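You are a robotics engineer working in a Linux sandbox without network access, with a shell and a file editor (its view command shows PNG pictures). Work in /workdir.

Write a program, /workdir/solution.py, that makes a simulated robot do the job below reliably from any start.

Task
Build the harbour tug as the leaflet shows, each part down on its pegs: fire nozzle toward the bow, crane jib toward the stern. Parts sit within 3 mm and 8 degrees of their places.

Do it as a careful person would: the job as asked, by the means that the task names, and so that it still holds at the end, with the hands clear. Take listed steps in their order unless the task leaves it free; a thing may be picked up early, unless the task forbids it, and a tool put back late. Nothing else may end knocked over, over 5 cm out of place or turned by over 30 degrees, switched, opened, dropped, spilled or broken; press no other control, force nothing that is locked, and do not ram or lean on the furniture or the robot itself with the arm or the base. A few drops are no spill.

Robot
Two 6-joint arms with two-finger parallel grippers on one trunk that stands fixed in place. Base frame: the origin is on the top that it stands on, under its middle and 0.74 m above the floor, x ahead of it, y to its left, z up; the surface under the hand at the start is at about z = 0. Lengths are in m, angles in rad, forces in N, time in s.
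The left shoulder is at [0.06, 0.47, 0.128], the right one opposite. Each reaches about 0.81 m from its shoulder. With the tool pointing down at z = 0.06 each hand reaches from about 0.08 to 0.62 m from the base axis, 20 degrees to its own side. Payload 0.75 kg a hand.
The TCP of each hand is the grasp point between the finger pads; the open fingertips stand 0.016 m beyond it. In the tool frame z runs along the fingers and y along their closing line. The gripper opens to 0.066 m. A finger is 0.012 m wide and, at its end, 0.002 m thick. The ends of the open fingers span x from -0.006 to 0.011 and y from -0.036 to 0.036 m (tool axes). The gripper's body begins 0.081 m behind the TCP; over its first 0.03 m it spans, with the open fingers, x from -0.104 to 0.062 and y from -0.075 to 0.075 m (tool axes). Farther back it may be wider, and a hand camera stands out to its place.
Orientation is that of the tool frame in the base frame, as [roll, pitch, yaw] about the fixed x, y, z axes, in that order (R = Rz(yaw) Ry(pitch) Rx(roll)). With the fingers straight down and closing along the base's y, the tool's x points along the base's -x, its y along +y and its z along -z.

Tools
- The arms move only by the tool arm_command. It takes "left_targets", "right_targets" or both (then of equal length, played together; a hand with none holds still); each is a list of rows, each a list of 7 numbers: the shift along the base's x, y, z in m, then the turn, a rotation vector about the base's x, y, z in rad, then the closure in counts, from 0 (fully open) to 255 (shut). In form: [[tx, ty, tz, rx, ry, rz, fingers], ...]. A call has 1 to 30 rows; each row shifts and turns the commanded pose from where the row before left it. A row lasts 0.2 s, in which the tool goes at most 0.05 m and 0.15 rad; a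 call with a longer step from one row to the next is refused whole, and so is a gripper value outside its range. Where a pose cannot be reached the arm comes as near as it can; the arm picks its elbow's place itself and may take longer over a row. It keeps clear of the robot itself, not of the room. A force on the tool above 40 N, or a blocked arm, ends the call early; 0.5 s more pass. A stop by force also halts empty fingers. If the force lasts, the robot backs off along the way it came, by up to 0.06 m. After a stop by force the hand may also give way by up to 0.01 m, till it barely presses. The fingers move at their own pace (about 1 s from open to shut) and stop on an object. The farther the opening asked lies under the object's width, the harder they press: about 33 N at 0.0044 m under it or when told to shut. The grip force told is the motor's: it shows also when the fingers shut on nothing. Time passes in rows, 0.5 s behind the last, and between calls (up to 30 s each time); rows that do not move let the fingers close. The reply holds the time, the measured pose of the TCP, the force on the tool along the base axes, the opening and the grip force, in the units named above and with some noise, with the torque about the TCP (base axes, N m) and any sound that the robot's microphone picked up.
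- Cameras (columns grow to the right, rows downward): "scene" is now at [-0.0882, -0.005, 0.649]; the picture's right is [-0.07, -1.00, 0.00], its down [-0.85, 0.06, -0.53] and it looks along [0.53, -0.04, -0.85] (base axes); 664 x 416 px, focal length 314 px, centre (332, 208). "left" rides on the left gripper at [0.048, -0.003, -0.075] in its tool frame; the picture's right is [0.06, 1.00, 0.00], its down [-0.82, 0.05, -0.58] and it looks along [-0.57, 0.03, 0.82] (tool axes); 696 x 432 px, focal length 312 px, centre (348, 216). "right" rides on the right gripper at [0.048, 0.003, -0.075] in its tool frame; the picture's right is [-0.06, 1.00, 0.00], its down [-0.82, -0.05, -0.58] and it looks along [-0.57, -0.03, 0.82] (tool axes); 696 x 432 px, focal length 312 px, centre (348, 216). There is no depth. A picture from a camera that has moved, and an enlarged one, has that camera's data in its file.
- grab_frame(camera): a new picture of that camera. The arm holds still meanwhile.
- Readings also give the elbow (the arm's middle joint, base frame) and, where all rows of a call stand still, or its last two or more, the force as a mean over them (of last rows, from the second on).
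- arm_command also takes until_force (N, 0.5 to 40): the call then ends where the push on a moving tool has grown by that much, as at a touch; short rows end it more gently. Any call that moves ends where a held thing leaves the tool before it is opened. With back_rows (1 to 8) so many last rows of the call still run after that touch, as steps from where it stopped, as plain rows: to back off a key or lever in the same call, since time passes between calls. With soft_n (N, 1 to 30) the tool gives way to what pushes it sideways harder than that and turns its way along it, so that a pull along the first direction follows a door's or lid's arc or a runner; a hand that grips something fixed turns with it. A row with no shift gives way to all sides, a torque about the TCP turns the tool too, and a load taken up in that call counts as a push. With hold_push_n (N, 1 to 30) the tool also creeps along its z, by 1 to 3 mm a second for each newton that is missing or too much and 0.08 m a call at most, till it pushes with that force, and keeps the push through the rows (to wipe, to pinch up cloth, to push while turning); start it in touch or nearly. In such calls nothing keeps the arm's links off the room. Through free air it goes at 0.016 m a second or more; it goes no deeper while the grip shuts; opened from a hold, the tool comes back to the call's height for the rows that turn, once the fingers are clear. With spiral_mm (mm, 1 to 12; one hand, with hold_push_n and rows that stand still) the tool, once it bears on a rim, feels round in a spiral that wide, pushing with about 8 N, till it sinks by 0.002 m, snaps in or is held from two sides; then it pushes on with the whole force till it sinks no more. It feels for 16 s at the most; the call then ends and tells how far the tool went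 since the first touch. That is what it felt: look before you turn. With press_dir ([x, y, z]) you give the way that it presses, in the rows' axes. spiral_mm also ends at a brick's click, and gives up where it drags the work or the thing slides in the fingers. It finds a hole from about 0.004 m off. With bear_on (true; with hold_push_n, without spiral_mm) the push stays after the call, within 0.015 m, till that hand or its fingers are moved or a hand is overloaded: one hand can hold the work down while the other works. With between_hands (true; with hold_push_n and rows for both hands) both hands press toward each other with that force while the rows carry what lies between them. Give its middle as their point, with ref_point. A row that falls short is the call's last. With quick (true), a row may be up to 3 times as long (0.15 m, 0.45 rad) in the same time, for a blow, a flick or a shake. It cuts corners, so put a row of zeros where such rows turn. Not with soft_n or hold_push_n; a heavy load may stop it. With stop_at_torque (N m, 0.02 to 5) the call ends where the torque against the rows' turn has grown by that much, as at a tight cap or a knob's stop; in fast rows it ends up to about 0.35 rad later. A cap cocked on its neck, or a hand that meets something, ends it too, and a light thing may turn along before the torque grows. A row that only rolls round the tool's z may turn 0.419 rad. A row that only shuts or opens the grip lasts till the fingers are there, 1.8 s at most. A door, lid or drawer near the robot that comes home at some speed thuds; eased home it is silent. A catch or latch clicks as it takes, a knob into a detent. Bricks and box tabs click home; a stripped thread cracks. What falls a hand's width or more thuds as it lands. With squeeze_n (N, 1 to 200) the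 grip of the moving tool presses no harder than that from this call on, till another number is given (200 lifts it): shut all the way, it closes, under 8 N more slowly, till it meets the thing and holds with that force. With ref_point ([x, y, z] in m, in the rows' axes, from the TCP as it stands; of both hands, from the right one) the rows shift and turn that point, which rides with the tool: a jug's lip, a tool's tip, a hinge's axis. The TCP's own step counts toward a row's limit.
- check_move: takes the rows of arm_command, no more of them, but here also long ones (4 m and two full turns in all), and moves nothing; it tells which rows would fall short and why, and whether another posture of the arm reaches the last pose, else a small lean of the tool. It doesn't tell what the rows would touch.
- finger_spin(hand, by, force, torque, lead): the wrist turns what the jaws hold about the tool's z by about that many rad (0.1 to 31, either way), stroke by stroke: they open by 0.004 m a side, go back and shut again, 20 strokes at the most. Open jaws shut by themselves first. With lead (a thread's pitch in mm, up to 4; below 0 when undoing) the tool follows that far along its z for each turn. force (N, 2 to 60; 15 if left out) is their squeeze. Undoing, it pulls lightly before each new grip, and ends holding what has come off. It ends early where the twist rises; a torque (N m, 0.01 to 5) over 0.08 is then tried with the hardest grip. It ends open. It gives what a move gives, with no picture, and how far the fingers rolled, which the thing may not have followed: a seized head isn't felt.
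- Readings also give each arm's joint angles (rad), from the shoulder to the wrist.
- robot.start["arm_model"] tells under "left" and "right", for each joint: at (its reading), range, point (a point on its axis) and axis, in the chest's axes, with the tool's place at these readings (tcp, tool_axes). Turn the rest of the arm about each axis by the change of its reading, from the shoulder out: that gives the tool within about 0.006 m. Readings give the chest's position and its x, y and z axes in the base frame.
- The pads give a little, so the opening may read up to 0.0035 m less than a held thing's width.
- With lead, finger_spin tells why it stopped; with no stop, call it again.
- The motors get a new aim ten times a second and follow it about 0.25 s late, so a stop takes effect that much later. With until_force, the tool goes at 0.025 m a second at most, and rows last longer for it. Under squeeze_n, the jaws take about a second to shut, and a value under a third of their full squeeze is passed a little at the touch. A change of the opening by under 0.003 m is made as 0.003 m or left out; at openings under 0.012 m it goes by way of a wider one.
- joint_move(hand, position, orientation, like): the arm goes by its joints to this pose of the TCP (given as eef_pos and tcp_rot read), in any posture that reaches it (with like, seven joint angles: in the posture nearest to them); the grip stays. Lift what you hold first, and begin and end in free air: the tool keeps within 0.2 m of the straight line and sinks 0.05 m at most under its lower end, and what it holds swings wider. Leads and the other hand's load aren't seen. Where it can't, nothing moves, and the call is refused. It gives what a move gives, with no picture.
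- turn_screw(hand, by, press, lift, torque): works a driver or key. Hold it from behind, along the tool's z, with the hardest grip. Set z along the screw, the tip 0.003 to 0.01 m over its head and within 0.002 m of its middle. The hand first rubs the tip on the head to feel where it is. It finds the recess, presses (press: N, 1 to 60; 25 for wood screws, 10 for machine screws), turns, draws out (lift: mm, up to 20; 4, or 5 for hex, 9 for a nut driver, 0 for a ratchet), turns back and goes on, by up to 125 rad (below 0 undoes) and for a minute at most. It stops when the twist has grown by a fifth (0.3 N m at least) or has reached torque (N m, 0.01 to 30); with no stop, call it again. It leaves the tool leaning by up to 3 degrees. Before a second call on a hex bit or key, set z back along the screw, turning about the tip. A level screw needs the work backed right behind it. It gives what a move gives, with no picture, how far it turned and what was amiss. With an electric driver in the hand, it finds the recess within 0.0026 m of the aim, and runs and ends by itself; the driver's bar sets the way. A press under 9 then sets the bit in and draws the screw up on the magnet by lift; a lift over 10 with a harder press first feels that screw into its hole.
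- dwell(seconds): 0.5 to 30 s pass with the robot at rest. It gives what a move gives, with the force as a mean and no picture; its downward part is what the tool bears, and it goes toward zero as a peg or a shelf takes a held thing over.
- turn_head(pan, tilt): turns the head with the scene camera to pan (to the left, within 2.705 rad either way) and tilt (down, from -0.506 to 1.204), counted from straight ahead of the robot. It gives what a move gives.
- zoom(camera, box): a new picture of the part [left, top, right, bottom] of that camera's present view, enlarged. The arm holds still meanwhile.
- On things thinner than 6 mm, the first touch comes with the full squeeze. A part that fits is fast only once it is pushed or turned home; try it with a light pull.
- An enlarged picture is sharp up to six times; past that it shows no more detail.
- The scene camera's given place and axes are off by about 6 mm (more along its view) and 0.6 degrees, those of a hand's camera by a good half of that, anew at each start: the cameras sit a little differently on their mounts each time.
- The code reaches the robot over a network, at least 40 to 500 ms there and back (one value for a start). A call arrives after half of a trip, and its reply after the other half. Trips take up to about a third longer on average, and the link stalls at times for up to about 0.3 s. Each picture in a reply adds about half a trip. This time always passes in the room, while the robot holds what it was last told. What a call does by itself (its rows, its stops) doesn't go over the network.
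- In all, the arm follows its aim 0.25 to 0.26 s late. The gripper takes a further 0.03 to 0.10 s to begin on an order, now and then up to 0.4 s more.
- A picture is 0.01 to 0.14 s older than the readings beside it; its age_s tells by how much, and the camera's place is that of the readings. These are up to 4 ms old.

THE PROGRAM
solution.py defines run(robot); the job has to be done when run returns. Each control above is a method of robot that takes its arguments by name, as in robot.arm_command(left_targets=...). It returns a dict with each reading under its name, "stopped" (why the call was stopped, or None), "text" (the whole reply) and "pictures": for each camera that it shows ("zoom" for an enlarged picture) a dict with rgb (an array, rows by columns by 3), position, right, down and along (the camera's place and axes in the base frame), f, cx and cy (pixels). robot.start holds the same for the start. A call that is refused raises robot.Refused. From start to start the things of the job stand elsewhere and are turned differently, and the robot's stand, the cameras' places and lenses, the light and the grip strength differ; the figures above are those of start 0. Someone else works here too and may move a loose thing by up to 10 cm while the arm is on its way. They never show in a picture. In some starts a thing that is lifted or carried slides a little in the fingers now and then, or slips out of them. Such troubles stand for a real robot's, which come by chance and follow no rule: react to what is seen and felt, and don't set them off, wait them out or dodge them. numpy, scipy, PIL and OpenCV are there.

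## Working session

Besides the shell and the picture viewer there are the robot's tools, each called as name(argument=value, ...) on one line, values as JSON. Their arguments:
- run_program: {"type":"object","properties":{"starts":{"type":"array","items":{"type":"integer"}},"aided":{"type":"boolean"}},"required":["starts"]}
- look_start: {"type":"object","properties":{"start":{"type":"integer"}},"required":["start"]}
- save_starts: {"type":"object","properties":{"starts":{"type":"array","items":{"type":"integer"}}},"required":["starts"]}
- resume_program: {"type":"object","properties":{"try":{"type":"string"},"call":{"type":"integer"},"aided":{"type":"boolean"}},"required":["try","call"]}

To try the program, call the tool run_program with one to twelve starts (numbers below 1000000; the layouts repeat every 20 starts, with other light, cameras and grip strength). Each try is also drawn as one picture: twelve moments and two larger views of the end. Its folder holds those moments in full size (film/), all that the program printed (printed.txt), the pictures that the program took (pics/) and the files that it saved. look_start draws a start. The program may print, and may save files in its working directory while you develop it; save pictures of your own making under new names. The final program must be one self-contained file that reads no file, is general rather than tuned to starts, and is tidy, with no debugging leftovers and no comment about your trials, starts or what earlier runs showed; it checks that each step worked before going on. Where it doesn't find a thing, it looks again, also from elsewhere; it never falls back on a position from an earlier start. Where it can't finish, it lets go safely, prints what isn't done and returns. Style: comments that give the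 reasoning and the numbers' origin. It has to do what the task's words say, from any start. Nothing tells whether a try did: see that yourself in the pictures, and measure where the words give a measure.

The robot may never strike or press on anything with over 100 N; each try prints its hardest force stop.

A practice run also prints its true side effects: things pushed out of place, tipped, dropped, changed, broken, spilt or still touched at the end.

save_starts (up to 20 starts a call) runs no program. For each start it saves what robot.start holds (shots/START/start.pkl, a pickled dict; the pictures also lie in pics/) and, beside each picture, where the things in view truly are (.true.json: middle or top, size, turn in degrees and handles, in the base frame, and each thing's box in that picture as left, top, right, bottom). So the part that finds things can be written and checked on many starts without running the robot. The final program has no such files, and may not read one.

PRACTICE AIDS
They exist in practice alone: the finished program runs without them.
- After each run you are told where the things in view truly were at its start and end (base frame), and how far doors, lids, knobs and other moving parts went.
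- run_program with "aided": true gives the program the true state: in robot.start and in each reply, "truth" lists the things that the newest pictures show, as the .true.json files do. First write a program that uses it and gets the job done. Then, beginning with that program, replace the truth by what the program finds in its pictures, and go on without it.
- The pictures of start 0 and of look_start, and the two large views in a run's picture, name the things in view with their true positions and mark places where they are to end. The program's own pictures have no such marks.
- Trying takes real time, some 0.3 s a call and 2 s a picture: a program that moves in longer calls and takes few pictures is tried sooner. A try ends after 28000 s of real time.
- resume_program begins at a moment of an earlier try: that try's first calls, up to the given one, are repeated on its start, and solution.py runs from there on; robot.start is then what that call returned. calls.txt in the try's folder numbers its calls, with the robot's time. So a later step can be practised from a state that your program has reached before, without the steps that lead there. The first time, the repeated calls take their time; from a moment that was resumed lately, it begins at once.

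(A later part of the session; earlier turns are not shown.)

```bash
cd /workdir; cat src/30_vision.py src/35_fit.py
```

```text
# --------------------------------------------------------------------------
# Vision: shapes are fitted to pictures by their edges.
# --------------------------------------------------------------------------

class Picture:
    """A picture with its lens; `read` is the camera's pose as the robot gives it."""

    def __init__(self, data):
        self.rgb = np.asarray(data["rgb"], np.float32)
        self.f = float(data["f"])
        # The robot counts from the picture's corner, arrays from a pixel's middle.
        self.centre = np.array([data["cx"], data["cy"]], float) - 0.5
        self.size = np.array(self.rgb.shape[1::-1])
        axes = np.array([data["right"], data["down"], data["along"]], float).T
        self.read = pose(1000 * np.array(data["position"]), Rotation.from_matrix(axes).as_matrix())
        self._blurred = {}

    def project(self, points):
        """Pixels of points that are given in the camera's frame."""
        points = np.asarray(points)
        return self.f * points[..., :2] / np.maximum(points[..., 2:], 1) + self.centre

    def ray(self, pixel):
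        return np.append((np.asarray(pixel) - self.centre) / self.f, 1)

    def inside(self, pixels, border=2):
        return np.all((pixels >= border) & (pixels <= self.size - 1 - border), axis=-1)

    def box_round(self, points, border):
        """A box of this picture's shape round the points; zooms are sharp up to six times."""
        pixels = self.project(points).clip(0, self.size) + 0.5
        low, high = pixels.min(0), pixels.max(0)
        half = self.size / 2 * np.clip(border * np.max((high - low) / self.size), 1 / 6, 1)
        middle = np.clip((low + high) / 2, half, self.size - half)
        return np.concatenate([middle - half, middle + half]).tolist()

    def with_pixels(self, rgb, corner):
        """The same view with other pixels, whose top left is this pixel here."""
        other = copy.copy(self)
        other.rgb, other.size, other._blurred = rgb, np.array(rgb.shape[1::-1]), {}
        other.centre = self.centre - corner
        return other

    def crop(self, pixels, border):
        low = (pixels.min(0) - border).clip(0, self.size - 8).astype(int)
        high = (pixels.max(0) + border).clip(low + 8, self.size).astype(int)
        return self.with_pixels(self.rgb[low[1]:high[1], low[0]:high[0]], low)

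    def colours(self, pixels, blur):
        """The colours at a 2-D array of pixels, blurred by so many pixels."""
        blur = round(max(blur, 0.5) * 4) / 4
        if blur not in self._blurred:
            self._blurred[blur] = cv2.GaussianBlur(self.rgb, (0, 0), blur)
        return cv2.remap(self._blurred[blur], pixels.astype(np.float32), None,
                         cv2.INTER_LINEAR, borderMode=cv2.BORDER_REPLICATE)


def stitch(wide, tiles):
    """Joins enlarged tiles of a wide picture, each brought to that one's exposure."""
    corners = np.array([tiles[0].centre - tile.centre for tile in tiles]).round().astype(int)
    low = corners.min(0)
    rgb = np.zeros((*(corners.max(0) - low + tiles[0].size)[::-1], 3), np.float32)
    for tile, (u, v) in zip(tiles, corners - low):
        same = wide.crop(wide.project([tile.ray((0, 0)) * 9, tile.ray(tile.size) * 9]), 0)
        rgb[v:v + tile.size[1], u:u + tile.size[0]] = tile.rgb * same.rgb.mean((0, 1)) / tile.rgb.mean((0, 1))
    return tiles[0].with_pixels(rgb, low)


def hidden_by(things, points, margin):
    """Which points (camera frame) the things, each a (shape, pose), cover."""
    hidden = np.zeros(len(points), bool)
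    for shape, T in things:
        back = inverse(T)
        hidden |= shape.hides(back[:3, 3], carry(back, points), margin)
    return hidden


class Edges:
    """The visible edge points of a shape at the pose T in a camera's frame."""

    def __init__(self, shape, T, picture, step, covers=(), margin=0.7):
        eye = inverse(T)[:3, 3]
        points, edge, share, face, rim = shape.outline(eye, step)
        seen = carry(T, points)
        keep = np.flatnonzero((seen[:, 2] > 20) & picture.inside(picture.project(seen), 3))
        keep = keep[~shape.hides(eye, points[keep])]
        keep = keep[~hidden_by(covers, seen[keep], margin)]
        self.picture = picture
        self.points, self.edge, self.share = points[keep], edge[keep], share[keep]
        self.rim, self.paint = rim[keep], shape.paints[face[keep]]
        self.pixels = picture.project(seen[keep])
        self.scale = picture.f / seen[keep, 2]
        span = unit(shape.ends[self.edge, 1] - shape.ends[self.edge, 0])
        self.along = unit(picture.project(carry(T, self.points + 0.1 * span)) - self.pixels)
        self.out = self.along[:, ::-1] * (1, -1)
        inner = shape.middles[face[keep]] - self.points
        inner -= span * np.sum(inner * span, 1, keepdims=True)
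        inward = picture.project(carry(T, self.points + 0.1 * unit(inner))) - self.pixels
        self.out[np.sum(inward * self.out, 1) > 0] *= -1

    def offsets(self, T):
        """How far each point has moved outward at the pose T, in pixels."""
        return np.sum((self.picture.project(carry(T, self.points)) - self.pixels) * self.out, 1)

    def slopes(self, T):
        """The change of the offsets with a small twist in the shape's frame."""
        seen = carry(T, self.points)
        depth = seen[:, 2:]
        pull = np.hstack([self.out, -np.sum(self.out * seen[:, :2], 1, keepdims=True) / depth])
        pull = (self.picture.f / depth * pull) @ T[:3, :3]
        return np.hstack([pull, np.cross(self.points, pull)])

    def search(self, reach, blur):
        """Finds the picture's edges within a reach (pixels) across each point.

        Keeps the best few for each point: their offsets and their strengths.
        """
        pitch = max(0.5, blur / 1.5)
        half = int(reach / pitch) + 3
        ticks = np.arange(-half, half + 1) * pitch
        across = self.pixels[:, None] + ticks[:, None] * self.out[:, None]
        side = self.along[:, None] * max(1.0, 1.2 * blur)
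        before, middle, after = (self.picture.colours(across + k * side, blur) for k in (-1, 0, 1))
        colour = (before + middle + after) / 3
        rise = np.linalg.norm(colour[:, 2:] - colour[:, :-2], axis=2) / (2 * pitch)
        drift = np.linalg.norm(after - before, axis=2)[:, 2:-2] / (2 * max(1.0, 1.2 * blur))
        left, peak, right = rise[:, :-2], rise[:, 1:-1], rise[:, 2:]
        place = ticks[2:-2] + pitch * (left - right) / np.minimum(2 * (left - 2 * peak + right), -1e-6)
        # A step's height is its steepest rise times 2.5 widths of its blur,
        # of which the lens gives about 0.8 pixels. An edge that runs askew
        # to the shape's is something else's.
        height = (peak - drift).clip(min=0) * 2.5 * math.hypot(blur, 0.8)
        contrast = height / (colour[:, 2:-2].mean(2) + 40)
        strength = contrast ** 2 / (contrast ** 2 + 0.15 ** 2)
        strength *= (peak > left) & (peak >= right) & self.picture.inside(across[:, 2:-2], 1)
        best = np.argsort(-strength, axis=1)[:, :5]
        self.found = np.take_along_axis(place, best, 1).clip(-2 * reach, 2 * reach)
        self.strength = np.take_along_axis(strength, best, 1)

    def match(self, T, sigma):
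        """Shares each point out among the edges near it, or none of them.

        Gives each point's mean miss in pixels and the weight that it has.
        """
        miss = self.found - self.offsets(T)[:, None]
        likely = self.strength * np.exp(-0.5 * (miss / sigma) ** 2)
        total = likely.sum(1)
        return (likely * miss).sum(1) / (total + 1e-9), total / (total + 0.15)


def edge_maps(picture, shrink):
    """For each of 12 directions, how clearly an edge crosses it at each pixel."""
    image = cv2.resize(cv2.GaussianBlur(picture.rgb, (0, 0), 0.7 / shrink), None,
                       fx=shrink, fy=shrink, interpolation=cv2.INTER_AREA)
    gx, gy = (cv2.Sobel(image, cv2.CV_32F, *d) / 8 for d in ((1, 0), (0, 1)))
    level = (image.mean(2) + 40) ** 2
    xx, xy, yy = ((a * b).sum(2) / level for a, b in ((gx, gx), (gx, gy), (gy, gy)))
    rise = [np.sqrt((xx * c * c + 2 * xy * c * s + yy * s * s).clip(min=0))
            for c, s in ((math.cos(a), math.sin(a)) for a in np.arange(12) * math.pi / 12)]
    steps = [3 * (rise[k] - rise[k - 6]).clip(min=0) for k in range(12)]
    return [g * g / (g * g + 0.2 ** 2) for g in steps]


def slide(shape, picture, poses, reach, grain, covers=()):
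    """Slides the outline at each pose over the picture, up to a reach (mm).

    The grain (mm) is the step of that search. Gives (score, pose, its number), best first.
    """
    outlines = [Edges(shape, T, picture, max(1.0, shape.radius / 40), covers) for T in poses]
    shown = [number for number, edges in enumerate(outlines) if len(edges.points) >= 10]
    if not shown:
        return [(0.0, poses[0], 0)]
    scale = np.median(outlines[shown[0]].scale)
    shrink = min(1.0, 1 / scale / grain)
    half = int(reach * shrink * scale) + 1
    maps = [np.pad(m, half + 1) for m in edge_maps(picture, shrink)]
    found = []
    for number in shown:
        T, edges = poses[number], outlines[number]
        cells = np.round((edges.pixels + 0.5) * shrink + 0.5).astype(int)
        ways = np.round(np.arctan2(*edges.out.T[::-1]) * 12 / math.pi).astype(int) % 12
        score = sum(maps[k][v:v + 2 * half + 1, u:u + 2 * half + 1]
                    for (u, v), k in zip(cells, ways)) / (len(cells) + 20)
        shift = (np.array(np.unravel_index(score.argmax(), score.shape))[::-1] - half) / shrink
        was = picture.project(carry(T, edges.points.mean(0)))
        swing = np.cross(unit(picture.ray(was)), unit(picture.ray(was + shift)))
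        found.append((float(score.max()), pose(turn=rotation(swing)) @ T, number))
    return sorted(found, key=lambda item: -item[0])


class Fit:
    """A shape's pose in a camera's frame, refined on the edges in its pictures.

    `guess` and `doubt` (a covariance in the shape's frame) are what is known
    beforehand. The search begins at `start`, taken to be good to `rough` mm.
    `quality` is the share of the outline that has an edge under it.
    """

    FINEST = 0.12   # mm; the models are about that true
    RUN = 5.0       # mm of edge that count as one measurement

    def __init__(self, shape, pictures, guess, doubt, covers=(), start=None, rough=1.0):
        self.shape, self.pictures, self.covers = shape, pictures, covers
        self.T = guess if start is None else start
        step = min(1.0, max(0.5, shape.radius / 50))
        trust = np.linalg.inv(doubt)
        rounds = max(2, math.ceil(math.log(rough / self.FINEST) / math.log(1.8)) + 1)
        for sigma in np.geomspace(rough, self.FINEST, rounds):
            views = []
            for picture in pictures:
                edges = Edges(shape, self.T, picture, step * max(1, sigma), covers)
                if len(edges.points) >= 8:
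                    width = max(sigma * np.median(edges.scale), 0.5)
                    edges.search(3 * width + 1, np.clip(0.4 * width, 0.6, 3))
                    views.append((edges, width))
            for _ in range(4):
                normal = trust.copy()
                pull = -trust @ untwist(inverse(guess) @ self.T)
                weights = [np.zeros(0)]
                for edges, width in views:
                    miss, weight = edges.match(self.T, width)
                    weights.append(weight)
                    slopes = edges.slopes(self.T)
                    # While the search is rough, it must be free to follow the edges.
                    weight = weight * step / self.RUN / width ** 2 * sigma / self.FINEST
                    normal += slopes.T @ (slopes * weight[:, None])
                    pull += slopes.T @ (weight * miss)
                self.T = self.T @ twist(np.linalg.solve(normal, pull))
        weights = np.concatenate(weights)
        self.doubt = np.linalg.inv(normal)
        self.length = len(weights) * step / len(pictures)
        self.quality = weights.sum() / (len(weights) + 10)


def locate(shape, picture, poses, doubt, reach, covers):
    """The fit of a part that is near the first pose, or near one of the others."""
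    start = slide(shape, picture, poses, reach, 0.45, covers)[0][1]
    return Fit(shape, [picture], poses[0], doubt, covers, start)
```

```bash
cd /workdir; cat src/36_scan.py src/37_survey.py
```

```text
def grid(xs, ys, z):
    return np.array([(x, y, z) for x in xs for y in ys], np.float32)


def scan(level, picture, camera, inner, outer, places, yaws):
    """Tries an outline at every place and yaw, as pairs of points astride it.

    A pair counts for it where the level is 0.1 or more higher at the inner
    point. Gives each place's best score, from -1 to 1, and the yaw of that.
    """
    view = inverse(camera).astype(np.float32)
    origins = carry(view, places)[:, None]
    scores = []
    for yaw in yaws:
        turn = (view[:3, :3] @ rotation((0, 0, yaw))).astype(np.float32)
        within, without = (cv2.remap(level, picture.project(origins + points @ turn.T).astype(np.float32), None,
                                     cv2.INTER_LINEAR, borderValue=math.nan) for points in (inner, outer))
        scores.append(np.nan_to_num(np.tanh((within - without) / 0.1)).mean(1))
    return np.max(scores, 0), np.asarray(yaws)[np.argmax(scores, 0)]


def scan_for_hull(picture, camera):
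    """The rough pose of the deck, which is greener than the mat and the table."""
    red, green, blue = np.log(cv2.GaussianBlur(picture.rgb, (0, 0), 1) + 10).transpose(2, 0, 1)
    level = 0.5 * np.minimum(green - red, green - blue)
    inner, outer = (hull_ring(inset, 0)[::2] for inset in (14, -8))
    places = grid(range(100, 520, 10), range(-500, 400, 10), DECK_HEIGHT)
    scores, yaws = scan(level, picture, camera, inner, outer, places, np.arange(0, 360, 4) * DEG)
    return upright(*places[scores.argmax()], yaws[scores.argmax()]), scores.max()


def scan_for_cards(picture, camera):
    """The standing leaflets, as (score, pose): their paper is the brightest thing about."""
    # Closing wipes out the lines that are printed near a card's border.
    level = cv2.morphologyEx(np.log(picture.rgb.mean(2) + 10), cv2.MORPH_CLOSE, np.ones((3, 3)))
    places = grid(range(380, 640, 4), range(-700, 800, 5), 0)
    scores, yaws = scan(level, picture, camera, card_border(4), card_border(-4), places, np.arange(-9, 10, 1.5) * DEG)
    found = []
    while scores.max() > 0.3:
        k = scores.argmax()
        found.append((scores[k], upright(*places[k], yaws[k])))
        scores[np.abs(places[:, 1] - places[k, 1]) < 0.95 * CARD_WIDTH] = 0
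    return found


def scan_for_wall(picture, camera):
    """The y of the wall on the right, from the dark crease along its foot, and a score."""
    line = grid(range(200, 620, 10), [0], 0)
    places = grid([0], range(-1000, -560, 3), 0)
    scores = scan(np.log(picture.rgb.mean(2) + 10), picture, camera, line + (0, 9, 0), line - (0, 3, 0), places, [0])[0]
    return places[scores.argmax(), 1], scores.max()


# --------------------------------------------------------------------------
# Finding loose parts: spots that stand out, each tried with every shape.
# --------------------------------------------------------------------------

def tints(rgb):
    """Redness, yellowness and log brightness: shade changes only the last."""
    top = rgb.max(-1) + 10.0
    return np.stack([(rgb[..., 0] - rgb[..., 1]) / top, (rgb[..., 1] - rgb[..., 2]) / top, np.log(top)], -1)


PAINT_TINTS = tints(np.array(list(PAINTS.values()), float)) - (0, 0, math.log(165))


def likeness(seen, paint):
    """0 to 1; casts and shadows shift the hue by about 0.12, the brightness by 0.4."""
    return np.exp(-0.5 * np.sum(((seen - paint) / (0.12, 0.15, 0.4)) ** 2, -1))


def paint_match(shape, T, picture, light, covers):
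    """How well the colours inside a shape's outline suit its paints."""
    eye = inverse(T)[:3, 3]
    points, face = shape.surface(eye, 120)
    seen = carry(T, points)
    pixels = picture.project(seen)
    keep = picture.inside(pixels) & ~shape.hides(eye, points) & ~hidden_by(covers, seen, 0.7)
    colours = tints(picture.colours(pixels[None], 0.5)[0]) - (0, 0, light)
    # Upright faces are darker by 0.4.
    paints = PAINT_TINTS[shape.paints[face]] - np.outer(1 - np.abs(shape.normals[face, 2]), (0, 0, 0.4))
    return likeness(colours, paints)[keep].sum() / (keep.sum() + 3)


def standing(shape, camera, T, like):
    """The pose `like`, shifted level until its middle lies in line with that of T (camera frame)."""
    middle, ray = carry(like, shape.middle), camera[:3, :3] @ carry(T, shape.middle)
    return pose(camera[:3, 3] + ray * (middle[2] - camera[2, 3]) / ray[2] - middle) @ like


class Sighting:
    """The best fit of a part near some poses (true frame), up to a reach (mm) off them."""

    def __init__(self, name, picture, camera, poses, reach, covers, light):
        self.name, shape, view = name, SHAPES[name], inverse(camera)
        middle = carry(view @ poses[0], shape.middle)
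        picture = picture.crop(picture.project(middle[None]), (shape.radius + reach + 4) * 1.3 * picture.f / middle[2])
        self.pose, self.quality, self.paint, self.length = poses[0], 0, 0, 0
        tried = slide(shape, picture, [view @ T for T in poses], reach, max(0.7, shape.radius / 55), covers)
        for score, T, k in tried[:2]:
            if score < 0.33:
                break
            T = view @ standing(shape, camera, T, poses[k])
            fit = Fit(shape, [picture], T, spread((3, 3, 1), (0.3, 0.3, 5)), covers, rough=1.0)
            if fit.quality > self.quality:
                self.pose, self.quality, self.length = camera @ fit.T, fit.quality, fit.length
                self.paint = paint_match(shape, fit.T, picture, light, covers)

    @property
    def good(self):
        """The right shape has a quality of about 0.7, the best wrong one under 0.5."""
        return self.quality > 0.55 and self.paint > 0.33 and self.length > 5 * SHAPES[self.name].radius


class Survey:
    """Searches a picture for loose parts, leaving out what the known things cover."""

    def __init__(self, picture, camera, covers):
        self.picture, self.camera, self.covers = picture, camera, list(covers)
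        half = cv2.resize(picture.rgb, None, fx=0.5, fy=0.5, interpolation=cv2.INTER_AREA)
        self.tints = tints(cv2.GaussianBlur(half, (0, 0), 0.8))
        ground = tints(cv2.medianBlur(half.clip(0, 255).astype(np.uint8), 61).astype(np.float32))
        # At the mat's border, a pixel may be like the ground a little way off.
        # Shadows only darken, so a darker pixel must differ by more.
        steps = [self.tints - np.roll(ground, shift, (0, 1)) for shift in ((0, 0), (10, 0), (-10, 0), (0, 10), (0, -10))]
        odd = np.min([np.sum((step / np.where(step < (-9, -9, 0), 0.3, (0.1, 0.1, 0.15))) ** 2, -1) for step in steps], 0) > 1
        v, u = np.indices(odd.shape)
        self.depth, places = self.meet(np.stack([u, v], -1), 10)
        self.open = ((self.depth > 0) & (self.depth < 1300) & np.all((places > TABLE[0]) & (places < TABLE[1]), -1)
                     & (half.max(2) > 0)).astype(np.uint8)
        for shape, T in self.covers:
            self.blot(self.open, shape, T)
        self.light = np.median(ground[..., 2][self.open > 0]) if self.open.any() else 0
        self.odd = cv2.morphologyEx(odd * self.open, cv2.MORPH_OPEN, np.ones((2, 2)))

    def meet(self, cells, height):
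        """The depths at which these half-size pixels see a level, and the places there."""
        slopes = (2 * cells + 0.5 - self.picture.centre) / self.picture.f
        rays = slopes @ self.camera[:3, :2].T + self.camera[:3, 2]
        depth = (height - self.camera[2, 3]) / np.minimum(rays[..., 2], -1e-3)
        return depth, self.camera[:2, 3] + depth[..., None] * rays[..., :2]

    def blot(self, mask, shape, T):
        """Clears a shape's image, and two pixels round it, from a half-size mask."""
        for _, rings in shape.pieces:
            seen = carry(T, rings.reshape(-1, 3))
            seen = seen[seen[:, 2] > 10]
            if len(seen) > 2:
                border = cv2.convexHull((self.picture.project(seen) / 2).round().astype(np.int32))
                cv2.fillConvexPoly(mask, border, 0)
                cv2.polylines(mask, [border], True, 0, 5)

    def spots(self, odd):
        """The cells of each spot that is big enough to be some of a part (50 square mm)."""
        count, labels = cv2.connectedComponents(cv2.morphologyEx(odd, cv2.MORPH_CLOSE, np.ones((7, 7))))
        cells = np.argwhere(odd)[:, ::-1]
        labels = labels[odd > 0]
        spots = []
        for spot in (cells[labels == k] for k in range(1, count)):
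            # A large one may be several things that touch: it is cut into squares of 70 mm at most.
            share = (spot - spot.min(0)) / (np.ptp(spot, axis=0) + 1)
            square = (share * np.ceil(np.ptp(spot, axis=0) * self.pitch(spot) / 70)).astype(int) @ (1, 100)
            spots += [spot[square == k] for k in np.unique(square)]
        return spots

    def pitch(self, cells):
        return 2 * self.depth[cells[0, 1], cells[0, 0]] / self.picture.f if len(cells) else 0

    def try_spot(self, cells, names):
        colours = self.tints[cells[:, 1], cells[:, 0]] - (0, 0, self.light - 0.2)
        area = (likeness(colours[:, None], PAINT_TINTS) > 0.4).sum(0) * self.pitch(cells) ** 2
        centre, radius = cv2.minEnclosingCircle(cells.astype(np.float32))
        radius *= self.pitch(cells)
        found = []
        for name in names:
            shape = SHAPES[name]
            place = self.meet(np.array(centre), shape.middle[2])[1]
            face = shape.surface(self.camera[:3, 3] - (*place, 0), 60)[1]
            # Of a large pale part, only some of the rim may stand out.
            need = np.bincount(shape.paints[face], minlength=len(PAINTS)) / 60 * min(shape.radius, 28) ** 2
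            if np.minimum(need, area).sum() < 0.3 * need.sum():
                continue
            sighting = self.sight(name, place, abs(radius - shape.radius) + 6)
            if sighting.quality > 0.45:
                # A long part also fits fairly well beside its place.
                again = self.sight(name, carry(sighting.pose, shape.middle)[:2], 0.7 * shape.radius)
                found.append(max(sighting, again, key=lambda either: either.quality))
        return found

    def sight(self, name, place, reach):
        shape = SHAPES[name]
        poses = [upright(*place, 0, yaw) @ pose(-shape.middle * (1, 1, 0))
                 for yaw in np.arange(0, math.pi * (2 if name in ONE_WAY else 1), 2.5 / shape.radius)]
        return Sighting(name, self.picture, self.camera, poses, reach, self.covers, self.light)

    def parts(self, names):
        """Sightings of the named parts. What one leaves of its spot is tried again."""
        found, waiting = [], self.spots(self.odd)
        while waiting:
            cells = waiting.pop()
            cells = cells[self.odd[cells[:, 1], cells[:, 0]] > 0]
            if len(cells) * self.pitch(cells) ** 2 < 50:
                continue
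            good = [sighting for sighting in self.try_spot(cells, names) if sighting.good]
            if good:
                best = max(good, key=lambda sighting: (sighting.quality - 0.45) * sighting.paint * sighting.length)
                found.append(best)
                self.covers.append((SHAPES[best.name], inverse(self.camera) @ best.pose))
                self.blot(self.odd, *self.covers[-1])
                rest = np.zeros_like(self.odd)
                rest[cells[:, 1], cells[:, 0]] = self.odd[cells[:, 1], cells[:, 0]]
                if rest.sum() < len(cells):
                    waiting += self.spots(rest)
        return found

    def unexplained(self, points):
        """Which points (true frame) have something odd about them that wasn't made out."""
        share = cv2.blur(self.odd.astype(np.float32), (17, 17))
        pixels = self.picture.project(carry(inverse(self.camera), points)) / 2
        return cv2.remap(share, pixels[None].astype(np.float32), None, cv2.INTER_LINEAR)[0] > 0.12
```

```bash
cd /workdir; cat src/40_arm.py src/45_gauge.py
```

```text
# --------------------------------------------------------------------------
# The arms.
# --------------------------------------------------------------------------

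DOWN = np.diag([-1.0, 1.0, -1.0, 1.0])
UPPER_ARM, FOREARM, HAND = 305.8, 300.0, 199.7    # from robot.start["arm_model"]
LINK_RADIUS = 42
FULL_GAP = 65.9


class Mishap(Exception):
    """Something didn't go as planned; the step is tried again from what is seen."""


class Impasse(Mishap):
    """A mishap that another try is unlikely to mend."""


class Eye:
    """A camera: `name` is the robot's word for it, `camera` its true pose."""

    def shoot(self):
        self.wide = Picture(self.robot.grab_frame(camera=self.name)["pictures"][self.name])
        return self.wide

    def zoom(self, points, border=1.15):
        """A picture that is enlarged to these points (true frame)."""
        return self.enlarge(self.wide.box_round(carry(inverse(self.camera), points), border))

    def enlarge(self, box):
        return Picture(self.robot.zoom(camera=self.name, box=box)["pictures"]["zoom"])

    def mosaic(self, points, times):
        """One picture, so many times enlarged, of those tiles that show some of the points."""
        pixels = self.shoot().project(carry(inverse(self.camera), points))
        pixels = pixels[self.wide.inside(pixels)]
        tile = self.wide.size // times
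        first = np.minimum(pixels.min(0), self.wide.size - tile * (np.ptp(pixels, axis=0) // tile + 1)).clip(min=0) // 1
        corners = first + tile * np.unique((pixels - first) // tile, axis=0)
        return stitch(self.wide, [self.enlarge([*corner, *corner + tile]) for corner in corners.tolist()])

    def covers(self):
        """What is always in this camera's view, as (shape, pose in its frame)."""
        return []


class Arm(Eye):
    """One arm, moved by poses in the true frame, with its hand camera."""

    # The opening in mm at these closures.
    CLOSURES = (255, 200, 160, 120, 80, 40, 0)
    GAPS = (0, 14, 25, 35.1, 44.9, 56.2, FULL_GAP)

    # Pictures to search are enlarged so many times, and reach so far.
    TIMES, RANGE = 2, 480

    LEAST = np.array([1, 1, 1, 0.7, 0.7, 4]) * 1e-3

    def __init__(self, robot, side):
        self.robot, self.name = robot, side
        self.sign = 1 if side == "left" else -1
        self.shoulder = np.array([60.0, 470.0 * self.sign, 128.0])
        # At rest, the hand is out of the head's view and the other hand's way.
        self.rest = upright(260, 470 * self.sign, 330) @ DOWN
        self.take(robot.start)
        self.wide = Picture(robot.start["pictures"][side])
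        self.lens = inverse(self.forward(self.joints)) @ self.wide.read
        self.mount, self.knows_mount = self.lens, False
        self.errors = np.zeros(12)
        self.aim = self.forward(self.joints)
        self.closure = 0
        self.free, self.adrift = False, True
        self.load, self.load_quality = None, 0
        self.travel, self.bias = np.zeros(6), np.zeros(6)
        # How far a joint's command leads it at rest, after moving down and
        # after moving up: friction, measured in free air and learned further.
        self.lead = np.array([[-2.0, -26, -19, -2, -3, -3], [2, -3, -2, 2, 5, 3]]) * 1e-3

    def take(self, reply):
        """Takes this arm's readings from a reply."""
        turn = Rotation.from_euler("xyz", reply[self.name + "_tcp_rot"]).as_matrix()
        self.joints = self.solve(pose(1000 * np.array(reply[self.name + "_eef_pos"]), turn))
        self.posture = list(reply[self.name + "_joint angles"])
        self.gap = 1000 * reply[self.name + "_opening"]
        self.stopped = reply["stopped"] or ("out of reach" if "out of reach" in reply["text"] else None)
        self.text = reply["text"]

    def forward(self, q):
        """The tool's pose at waist, shoulder, elbow, forearm, wrist and roll angles."""
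        upper = rotation((0, 0, q[0])) @ rotation((0, q[1], 0))
        fore = upper @ rotation((0, q[2], 0))
        hand = fore @ rotation((0, 0, q[3])) @ rotation((0, q[4], 0)) @ rotation((0, 0, q[5]))
        return pose(self.shoulder + UPPER_ARM * upper[:, 2] + FOREARM * fore[:, 2] + HAND * hand[:, 2], hand)

    def solve(self, T):
        """The joint angles for a pose, elbow up; a bend of 0 means out of reach."""
        wrist = T[:3, 3] - HAND * T[:3, 2] - self.shoulder
        waist = math.atan2(wrist[1], wrist[0])
        bend = math.acos(np.clip((wrist @ wrist - UPPER_ARM ** 2 - FOREARM ** 2) / (2 * UPPER_ARM * FOREARM), -1, 1))
        lean = (math.atan2(math.hypot(*wrist[:2]), wrist[2])
                - math.atan2(FOREARM * math.sin(bend), UPPER_ARM + FOREARM * math.cos(bend)))
        R = (rotation((0, 0, waist)) @ rotation((0, lean + bend, 0))).T @ T[:3, :3]
        return np.array([waist, lean, bend, math.atan2(R[1, 2], R[0, 2]),
                         math.acos(np.clip(R[2, 2], -1, 1)), math.atan2(R[2, 1], -R[2, 0])])

    def true_pose(self, joints, errors=None):
        """Where the tool truly is: each joint reads off by a constant, and so does the tool."""
        errors = self.errors if errors is None else errors
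        return self.forward(joints + errors[:6]) @ twist(errors[6:])

    def joints_for(self, T):
        return self.solve(T @ inverse(twist(self.errors[6:]))) - self.errors[:6]

    @property
    def tool(self):
        return self.true_pose(self.joints)

    @property
    def camera(self):
        return self.tool @ self.mount

    @staticmethod
    def in_range(q, spare=0.07):
        """Whether the joints keep so many rad from their ends, and the arm from being straight or folded."""
        return (0.2 + 3 * spare < q[2] < 2.96 - 3 * spare and abs(q[0]) < 2.8 - spare and abs(q[3]) < 1.4 - spare
                and 0.23 + spare < q[4] < 2.19 - spare and abs(q[5]) < 3.04 - spare)

    def reaches(self, T):
        return self.in_range(self.joints_for(T))

    def strain(self, T):
        """The cost of working at a pose: a nearly straight or folded arm is less exact."""
        bend = self.joints_for(T)[2]
        return 4 * (bend - np.clip(bend, 1.1, 2.3)) ** 2 if self.reaches(T) else math.inf

    def eased(self, T, pull):
        """The pose drawn up to `pull` mm toward the middle of the arm's reach, and on till it is in reach."""
        for more in range(0, 300, 10):
            wrist = (T[:3, 3] - HAND * T[:3, 2] - self.shoulder) * (1, 1, 0)
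            drawn = pose(unit(wrist) * np.clip(280 - np.linalg.norm(wrist), -pull - more, pull + more)) @ T
            if self.reaches(drawn):
                break
        return drawn

    def parked_at(self, T):
        return np.linalg.norm(T[:3, 3] - self.rest[:3, 3]) < 40

    def path(self, start, goal, pace):
        """Joint angles along a way that swings round the shoulder, a pace (mm) apart."""
        a, b = (self.forward(q)[:3, 3] - self.shoulder for q in (start, goal))
        swing = wrap(math.atan2(b[1], b[0]) - math.atan2(a[1], a[0]))
        count = max(1, math.ceil(max(np.linalg.norm(b - a) / pace, abs(swing) * 400 / pace,
                                     np.abs(goal - start)[3:].max() / 0.13)))
        steps = []
        for share in np.arange(1, count) / count:
            T = self.forward(start + share * (goal - start))
            radius = (1 - share) * math.hypot(*a[:2]) + share * math.hypot(*b[:2])
            angle = math.atan2(a[1], a[0]) + share * swing
            T[:3, 3] = self.shoulder + (radius * math.cos(angle), radius * math.sin(angle), a[2] + share * (b[2] - a[2]))
            steps.append(self.solve(T))
        return steps + [goal]

    def leads(self, q):
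        """How far each command leads its joint when that goes down, and up.

        The shoulder's friction grows with the reach, as its load does.
        """
        leads = self.lead.copy()
        leads[:, 1] -= np.array([8e-5, 1e-5]) * (UPPER_ARM * math.sin(q[1]) + FOREARM * math.sin(q[1] + q[2]) - 420)
        return leads

    def learn_lag(self):
        """Takes up what the last move in free air showed of the joints' friction."""
        lag, joints = self.solve(self.aim) - self.joints, np.arange(6)
        way = (self.travel > 0).astype(int)
        miss = np.clip(lag - self.leads(self.joints)[way, joints], -0.02, 0.02)
        self.lead[way, joints] += 0.1 * miss * (np.abs(self.travel) > 0.02)
        low, high = off = lag - self.leads(self.joints)
        self.bias = np.where(self.travel != 0, off[way, joints], np.clip(self.bias, high, low))
        self.travel = np.zeros(6)

    def steps(self, poses, pace):
        steps = [self.joints]
        for T in poses:
            steps += self.path(steps[-1], self.joints_for(T), pace)
        return steps[1:]

    def move(self, *poses, pace=35, gap=None, touch=False):
        """Moves through the poses; with `touch`, the last may lie beyond a surface."""
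        if gap is not None:
            self.closure = self.closure_for(gap)
        self.follow(self.steps(poses, pace), touch)

    def follow(self, steps, touch):
        """Leads the joints through these angles, each by its friction in the way that it goes.

        What the last move was off by holds for some 30 mm of way.
        """
        if self.free:
            self.learn_lag()
        q, lag, aims = self.joints, self.solve(self.aim) - self.joints, []
        for step in steps:
            change = np.where(np.abs(step - q) * len(steps) ** 0.5 > self.LEAST, step - q, 0)
            self.bias *= math.exp(-np.linalg.norm(change[:3]) * 400 / 30)
            self.travel = np.where(self.travel * change >= 0, self.travel + change, change)
            low, high = self.leads(step) + self.bias
            lag = np.where(change == 0, np.clip(lag, low, high), np.where(change > 0, high, low))
            aims.append(self.forward(step + lag))
            q = step
        self.free = False
        if touch:
            self.travel = np.zeros(6)
        self.send(aims)
        self.free = not touch

    def send(self, aims, rest=2):
        """Sends the rows that lead through these commanded poses, then rests."""
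        rows = []
        for T in aims:
            step = self.row(self.aim, T)
            parts = math.ceil(max(np.linalg.norm(step[:3]) / 0.049, np.linalg.norm(step[3:]) / 0.149, 1))
            rows += [(step / parts).tolist() + [self.closure]] * parts
            self.aim = T
        rows += [[0.0] * 6 + [self.closure]] * rest
        for first in range(0, len(rows), 30):
            self.take(self.robot.arm_command(**{self.name + "_targets": rows[first:first + 30]}))
            if self.stopped:
                # The robot has set its command to where the arm stands.
                self.aim, self.adrift, self.travel = self.forward(self.joints), True, np.zeros(6)
                #D note('   STOP', self.text)
                raise Mishap(f"the {self.name} arm was stopped: {self.stopped}")

    def anchor(self):
        """Sets the commanded pose outright, a little above the hand, where it isn't known."""
        aim = self.eased(raised(self.forward(self.joints), 10), 0)
        self.take(self.robot.joint_move(
            hand=self.name, position=(aim[:3, 3] / 1000).tolist(),
            orientation=Rotation.from_matrix(aim[:3, :3]).as_euler("xyz").tolist(),
            like=self.posture))
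        self.aim, self.adrift, self.free = aim, False, False

    def closure_for(self, gap):
        return round(np.interp(gap, self.GAPS, self.CLOSURES))

    def grip(self, gap):
        self.closure = self.closure_for(gap)
        self.send([], rest=3)

    def covers(self, loaded=True):
        view = inverse(self.mount)
        load = [(SHAPES[self.load.name], view @ self.load.pose)] if self.load and loaded else []
        return [(Shape(finger_pieces(self.gap, FINGER)), view)] + load

    def find_fingers(self):
        """Finds where the camera truly sits from the open fingers in its picture."""
        shape, guess = fingertips(self.gap), inverse(self.lens)
        pictures = [self.shoot(), self.zoom(carry(self.tool, shape.corners[shape.corners[:, 2] > 0]), 1.7)]
        # The camera is off by about 3 mm and 0.3 degrees.
        shift = adjoint(self.lens)
        start = slide(shape, self.wide, [guess], 11, 0.4)[0][1]
        fit = Fit(shape, pictures, guess, shift @ spread(3, 0.3) @ shift.T, start=start, rough=2.0)
        if fit.quality > 0.55:
            self.mount = inverse(fit.T)
        return fit.quality > 0.55

    def refusals(self, poses, gap):
        """Asks the robot about a way through these poses, as it keeps clear of itself.

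        Gives the rows that would fall short, counted back from the last one.
        """
        steps = self.steps(poses, 35)
        aims = [self.aim] + [self.forward(q) for q in steps[::-math.ceil(len(steps) / 30)][::-1]]
        rows = [self.row(a, b).tolist() + [self.closure_for(gap)] for a, b in zip(aims, aims[1:])]
        short = re.search(r"fall short: row ([\d, ]+)", self.robot.check_move(**{self.name + "_targets": rows})["text"])
        return [len(rows) - int(row) for row in short[1].split(",")] if short else []

    def admits(self, T, gap):
        """Whether the robot lets the hand work at a pose. It objects up to 225 mm from its own body."""
        near = min(np.linalg.norm(T[:2, 3] - self.shoulder[:2]), np.linalg.norm(T[:2, 3])) < 230
        return not near or 0 not in self.refusals([self.eased(raised(T, 130), 60), T], gap)

    @staticmethod
    def row(a, b):
        return np.append((b[:3, 3] - a[:3, 3]) / 1000, rotation_vector(b[:3, :3] @ a[:3, :3].T))

    def bones(self, T):
        """The upper arm's bend, the elbow and the wrist at a pose.

        The upper arm runs 300 mm straight, 0.197 rad behind its line to the elbow.
        """
        waist, lean, bend = self.joints_for(T)[:3]
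        outward = np.array([math.cos(waist), math.sin(waist), 0])
        back, upper, fore = (math.sin(a) * outward + math.cos(a) * UP for a in (lean - 0.197, lean, lean + bend))
        return self.shoulder + np.array([300 * back, UPPER_ARM * upper, UPPER_ARM * upper + FOREARM * fore])

    def body(self):
        """The links and the hand as they stand, each as (shape, pose)."""
        joints = [self.shoulder, *self.bones(self.tool)]
        links = [lathe("black", [(LINK_RADIUS, 0), (LINK_RADIUS, np.linalg.norm(b - a))], a, b - a, 8)
                 for a, b in zip(joints, joints[1:])]
        return [(Shape(links), np.eye(4)), (hand(round(self.gap)), self.tool)]


class Head(Eye):
    """The scene camera."""

    name = "scene"
    TIMES, RANGE = 4, 1200

    def __init__(self, robot):
        self.robot = robot
        self.wide = Picture(robot.start["pictures"]["scene"])
        self.errors = np.zeros(6)

    @property
    def camera(self):
        return self.wide.read @ twist(self.errors)

    def turn(self, pan):
        self.robot.turn_head(pan=pan, tilt=0.95)
        self.shoot()


class Gauge:
    """A Kalman filter that uses the hull as a gauge for both arms and the head.

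    Each sight of the hull tells where it stands and how far the joints and
    cameras read off.
    """

    def __init__(self, left, right, head):
        self.state = np.zeros(34)
        left.errors, right.errors, head.errors, self.place = np.split(self.state, [12, 24, 30])
        self.place[2] = DECK_HEIGHT
        arm = [1.2 * DEG] * 3 + [2.5 * DEG] * 3 + [1.0] * 3 + [0.3 * DEG] * 3
        self.doubt = np.diag(np.array(arm + arm + [5, 5, 8] + [0.6 * DEG] * 3 + [0, 0, 0.1, 0]) ** 2)

    @property
    def hull(self):
        return upright(*self.place)

    def loosen(self, mm, degrees):
        """Allows for the hull having been pushed about this much."""
        for k, sigma in ((30, mm), (31, mm), (33, degrees * DEG)):
            self.doubt[k, k] += sigma ** 2

    def expect(self, eye):
        """The hull's pose in a camera's frame, its covariance and its slopes to the state."""
        guess = inverse(eye.camera) @ self.hull
        slopes = np.zeros((6, len(self.state)))
        for k in range(len(self.state)):
            self.state[k] += 1e-4
            slopes[:, k] = untwist(inverse(guess) @ inverse(eye.camera) @ self.hull) / 1e-4
            self.state[k] -= 1e-4
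        # What constant errors don't explain of a camera's place.
        shift = adjoint(inverse(guess))
        return guess, slopes @ self.doubt @ slopes.T + shift @ spread(0.3, 0.1) @ shift.T, slopes

    def learn(self, expected, fit):
        guess, doubt, slopes = expected
        gain = self.doubt @ slopes.T @ np.linalg.inv(doubt)
        self.state += gain @ untwist(inverse(guess) @ fit.T)
        self.doubt -= gain @ (doubt - fit.doubt) @ gain.T
```

```bash
cd /workdir; cat src/50_room.py src/55_plan.py
```

```text
# --------------------------------------------------------------------------
# The room: what stands where, and the ways of a hand through it.
# --------------------------------------------------------------------------

@dataclasses.dataclass(eq=False)
class Part:
    """A loose part. Its pose is in the true frame, or in the tool's while it is held."""

    name: str
    pose: np.ndarray


class Room:
    """What is known of the things on the table, in the true frame."""

    def __init__(self, gauge, arms):
        self.gauge, self.arms = gauge, arms
        # Until they are seen, the leaflets and the wall count as close by.
        self.cards = [upright(435, y, 0) for y in (-630, -210, 210, 630)]
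        self.wall = -585
        self.loose = []
        self.built = {}    # for each step that is done, its part's pose on the hull

    def tug(self):
        """The deck's pegs and rail with all that is built in, as one shape."""
        pieces = HULL_PEGS + [(paint, carry(seat, rings)) for step, seat in self.built.items()
                              for paint, rings in SHAPES[step.name].pieces]
        return Shape(pieces + [RAIL], solids=len(pieces))

    def seat(self, step):
        """Where on the hull a step's part belongs."""
        return self.built.get(STEP_OF.get(step.support), np.eye(4)) @ pose(step.place)

    def fixtures(self):
        """All but the loose parts, as (shape, pose, the mm by which it may be off)."""
        hull = self.gauge.hull
        return [(HULL_BODY, hull, 0), (HULL, hull, 0), (ROBOT_BODY, np.eye(4), 3),
                *[(CARD, T, 5) for T in self.cards],
                *[(SHAPES[step.name], hull @ seat, 0) for step, seat in self.built.items()]]

    def things(self, but=None):
        return self.fixtures() + [(SHAPES[part.name], part.pose, 1.5) for part in self.loose if part is not but]

    def space_round(self, points, radii, but=None):
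        """The least distance from these balls to any thing, or 40 if it is more."""
        least = min(40, np.min(points[:, 1] - radii) - self.wall - 8)
        low, high = (points - radii[:, None]).min(0), (points + radii[:, None]).max(0)
        for shape, T, margin in self.things(but):
            middle = carry(T, shape.middle)
            if np.linalg.norm(middle - middle.clip(low, high)) < shape.radius + margin + max(least, 0):
                local = carry(inverse(T), points)
                near = (np.abs(local - shape.middle) - (shape.high - shape.middle)).max(1) - radii < least + margin
                if near.any():
                    least = min(least, np.min(shape.distance(local[near]) - radii[near]) - margin)
        return least

    def clearance(self, arm, T, gap, load=None, but=None):
        """How far the arm and its load keep from everything, with the tool at a pose.

        A point of the hand needs more room the farther it lies from the
        fingertips, as the hand's lean is only known to a few degrees.
        """
        cloud = hand_cloud(round(gap))
        points, radii = carry(T, cloud), 0.05 * (TIP_REACH - cloud[:, 2])
        # A part may be seen up to 5 mm too low, and is gripped where it is seen.
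        over_table = np.min(points[:, 2] - radii) + 5
        if load:
            points = np.vstack([points, carry(T @ load.pose, SHAPES[load.name].cloud)])
            radii = np.append(radii, np.zeros(len(points) - len(radii)))
        bend, elbow, wrist = arm.bones(T)
        links = np.vstack([bend, np.linspace(elbow, wrist, 10)])
        return min(over_table, self.space_round(points, radii, but),
                   self.space_round(links, np.full(len(links), LINK_RADIUS), but))

    def route(self, arm, goal, gap):
        """Poses that lead up, across and down to the goal, no higher than need be."""
        space = functools.partial(self.clearance, arm, gap=gap, load=arm.load)
        ends = np.array([arm.tool, goal])
        at_ends = np.array([space(T) for T in ends])
        low, high = sorted(ends[:, 2, 3])
        heights = [low + lift for lift in (30, 70, 120, 180) if low + lift < high - 20]
        heights += [high + lift for lift in (0, 20, 40, 70, 110, 160, 220)]
        # A moving hand strays by up to 10 mm. Where it starts or ends closer to
        # something, it must gain room as it moves sideways. Ways are graded by that.
        berths, slacks, gains = np.array([(20, 2, 0.5), (10, 4, 0.5), (10, 4, 0.1)]).T
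        best, best_grade = None, len(berths)
        for height, pull in sorted(itertools.product(heights, (0, 60, 140)), key=sum):
            way = [arm.eased(raised(T, max(0, height - T[2, 3])), pull) for T in ends] + [goal]
            steps = arm.steps(way, 14)
            meets = (np.arange(len(berths)) < best_grade) & all(arm.in_range(q, 0) for q in steps[3:])
            for q in steps[::5] + steps:
                if meets.any():
                    T = arm.true_pose(q)
                    gone = np.linalg.norm((ends - T)[:, :2, 3], axis=1)
                    meets &= space(T) >= np.minimum(berths, np.min(at_ends + np.outer(gains, gone), 1) - slacks)
            if meets.any():
                best, best_grade = way, meets.argmax()
                #D note('   route', arm.name, 'grade', best_grade, 'height', height, 'pull', pull)
            if best_grade == 0:
                break
        return best

    def go(self, arm, goal, gap=None, then=()):
        """Takes the arm to the goal, unless there is no way there and to the poses after it."""
        for other in self.arms:
            if other is not arm and not arm.parked_at(goal):
                self.park(other)
        way = self.route(arm, goal, max(arm.gap, gap or 0))
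        if way is None or arm.refusals(way + list(then), gap or arm.gap):
            #D note('   no way', arm.name, way is not None, tw(goal))
            return False
        # Each leg is a call of its own, as the arm would cut the corners.
        for T in way:
            if T is goal or np.linalg.norm(untwist(inverse(arm.tool) @ T) * (1, 1, 1, 100, 100, 100)) > 8:
                arm.move(T, gap=gap)
        return True

    def park(self, arm):
        if not arm.parked_at(arm.tool) and not self.go(arm, arm.rest):
            raise Mishap(f"the {arm.name} arm has no way back to its rest")


# --------------------------------------------------------------------------
# Planning: which hand takes a part, and how. A cost of 1 is that of a hand
# which leans by 30 degrees.
# --------------------------------------------------------------------------

LOOK = pose((0, 0, -58))    # from a grip back to where the hand looks; it clears the mast
HOVER = 32                  # from this high the camera sees the peg past a small part
TO_TAKE, TO_LEAVE = 10, 7   # the fingers open by so much more than a part's width

Hold = collections.namedtuple("Hold", "tool width cost")
Pick = collections.namedtuple("Pick", "cost arm part turn hold direct")


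def by_cost(option):
    return option[0]


def turns(name):
    """The turns about its upright after which a part is the same."""
    count = 12 if name == "capstan" else 1 if name in ONE_WAY else 2
    return [upright(0, 0, 0, 2 * math.pi * k / count) for k in range(count)]


@functools.lru_cache(maxsize=None)
def holds(name):
    """The ways to hold a part, each with the tool's pose in the part's frame.

    The hand leans about the pads' middle, 4 mm behind the 10 mm wide tips.
    """
    height, *widths = GRIPS[name]
    found = []
    for quarter in range(4 if name in ONE_WAY else 2):
        width = widths[1 - quarter % 2]
        for lean in np.array([0, 15, -15, 30, -30, 42, -42]) * DEG if width else ():
            pad = upright(0, 0, height + 4 * math.cos(lean) + 5 * abs(math.sin(lean)), quarter * math.pi / 2)
            tool = pad @ pose(turn=rotation((0, lean, 0))) @ DOWN @ pose((-TIP_X, 0, 4 - TIP_REACH))
            found.append(Hold(tool, width, (lean / (30 * DEG)) ** 2 + width / 100))
    return found


@functools.lru_cache(maxsize=None)
def pinches(name):
    """Holds that are askew by up to 45 degrees, for a part that can't be reached squarely.

    The fingers either turn the part or hold it by two corners.
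    """
    found = []
    for hold, skew in itertools.product(holds(name), np.array([15, -15, 30, -30, 45, -45]) * DEG):
        tool = upright(0, 0, 1, skew) @ hold.tool
        x, y, z = carry(inverse(tool), SHAPES[name].cloud).T
        # A finger widens by 0.28 mm a side for each mm from its tip.
        width = 2 * np.abs(y[(z < TIP_REACH + 2) & (np.abs(x - TIP_X) < 8 + 0.28 * (TIP_REACH - z))]).max()
        if width + TO_LEAVE < FULL_GAP:
            found.append(Hold(tool, width, hold.cost + abs(skew) / (15 * DEG) + (width - hold.width) / 10))
    return found


class Planner:
    def __init__(self, room):
        self.room = room
        self.mishaps = collections.Counter()

    def cost(self, arm, poses, gap, but=None):
        """What it costs to work at the first pose, coming by way of the others."""
        if not all(arm.reaches(T) for T in poses):
            return math.inf
        space = min(self.room.clearance(arm, T, gap, but=but) for T in poses)
        if space <= 0 or not arm.admits(poses[0], gap):
            return math.inf
        return arm.strain(poses[0]) + max(0, 2.5 - space)

    def on_table(self, arm, T, hold, but=None):
        return self.cost(arm, [T, T @ pose((0, 0, -25)), T @ LOOK], hold.width + TO_TAKE, but)

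    def seatings(self, arm, step, tool, width):
        """The turns with which a held part can be set on its pegs, as (cost, turn), best first."""
        seat = self.room.gauge.hull @ self.room.seat(step)
        found = [(self.cost(arm, [raised(seat @ turn @ tool, h) for h in (0, 15, HOVER)], width + TO_LEAVE - 2), turn)
                 for turn in turns(step.name)]
        return sorted((item for item in found if item[0] < math.inf), key=by_cost)

    def finishes(self, step):
        """The hands and holds with which a step can be done, as (cost, arm, hold), best first."""
        found = [(cost + hold.cost, arm, hold) for arm in self.room.arms for hold in holds(step.name)
                 for cost, _ in self.seatings(arm, step, hold.tool, hold.width)[:1]]
        if not found:
            raise Impasse(f"no hand can reach the place of the {step.name}")
        return sorted(found, key=by_cost)

    def picks(self, parts, ways, direct):
        """The picks of these parts in the ways given as (cost, arm, hold)."""
        found = [Pick(cost + self.on_table(arm, part.pose @ turn @ hold.tool, hold, part)
                      + self.mishaps[part.name, arm.name, hold.width, hold.cost], arm, part, turn, hold, direct)
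                 for part in parts for cost, arm, hold in ways for turn in turns(part.name)]
        return [pick for pick in found if pick.cost < math.inf]

    def choices(self, parts, finishes):
        """The picks for a step, best first. One that isn't direct needs a stopover, which costs about 4."""
        name, relay = parts[0].name, 4 + finishes[0][0]
        direct = self.picks(parts, finishes, True)
        yield from sorted((pick for pick in direct if pick.cost <= relay), key=by_cost)
        direct = [pick for pick in direct if pick.cost > relay]
        for kind in (holds, pinches):
            ways = [(relay + hold.cost, arm, hold) for arm in self.room.arms for hold in kind(name)]
            yield from sorted(direct + self.picks(parts, ways, False), key=by_cost)
            direct = []

    def blame(self, pick):
        """Makes a hold that went wrong dearer, so that the next try is another."""
        self.mishaps[pick.part.name, pick.arm.name, pick.hold.width, pick.hold.cost] += 1

    def stopovers(self, arm, name, hold, finishes):
        """Free places where this hand can set a part down for one of the finishes, best first."""
        shape, options = SHAPES[name], []
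        for spot in grid(range(90, 500, 30), range(-300, 301, 30), 0):
            if self.room.space_round(spot[None] + (0, 0, 8), np.zeros(1)) > 28:
                for yaw in np.arange(12) * math.pi / 6:
                    place = upright(*spot, yaw)
                    cost = arm.strain(place @ hold.tool)
                    if cost < math.inf:
                        options += [(cost + more + other.strain(place @ after.tool), place, other, after)
                                    for more, other, after in finishes[:5]]
        for cost, place, other, after in sorted(options, key=by_cost):
            if (cost < math.inf and self.room.space_round(carry(place, shape.cloud), np.zeros(len(shape.cloud))) > 20
                    and self.on_table(arm, place @ hold.tool, hold) + self.on_table(other, place @ after.tool, after) < cost + 0.1):
                yield place
```

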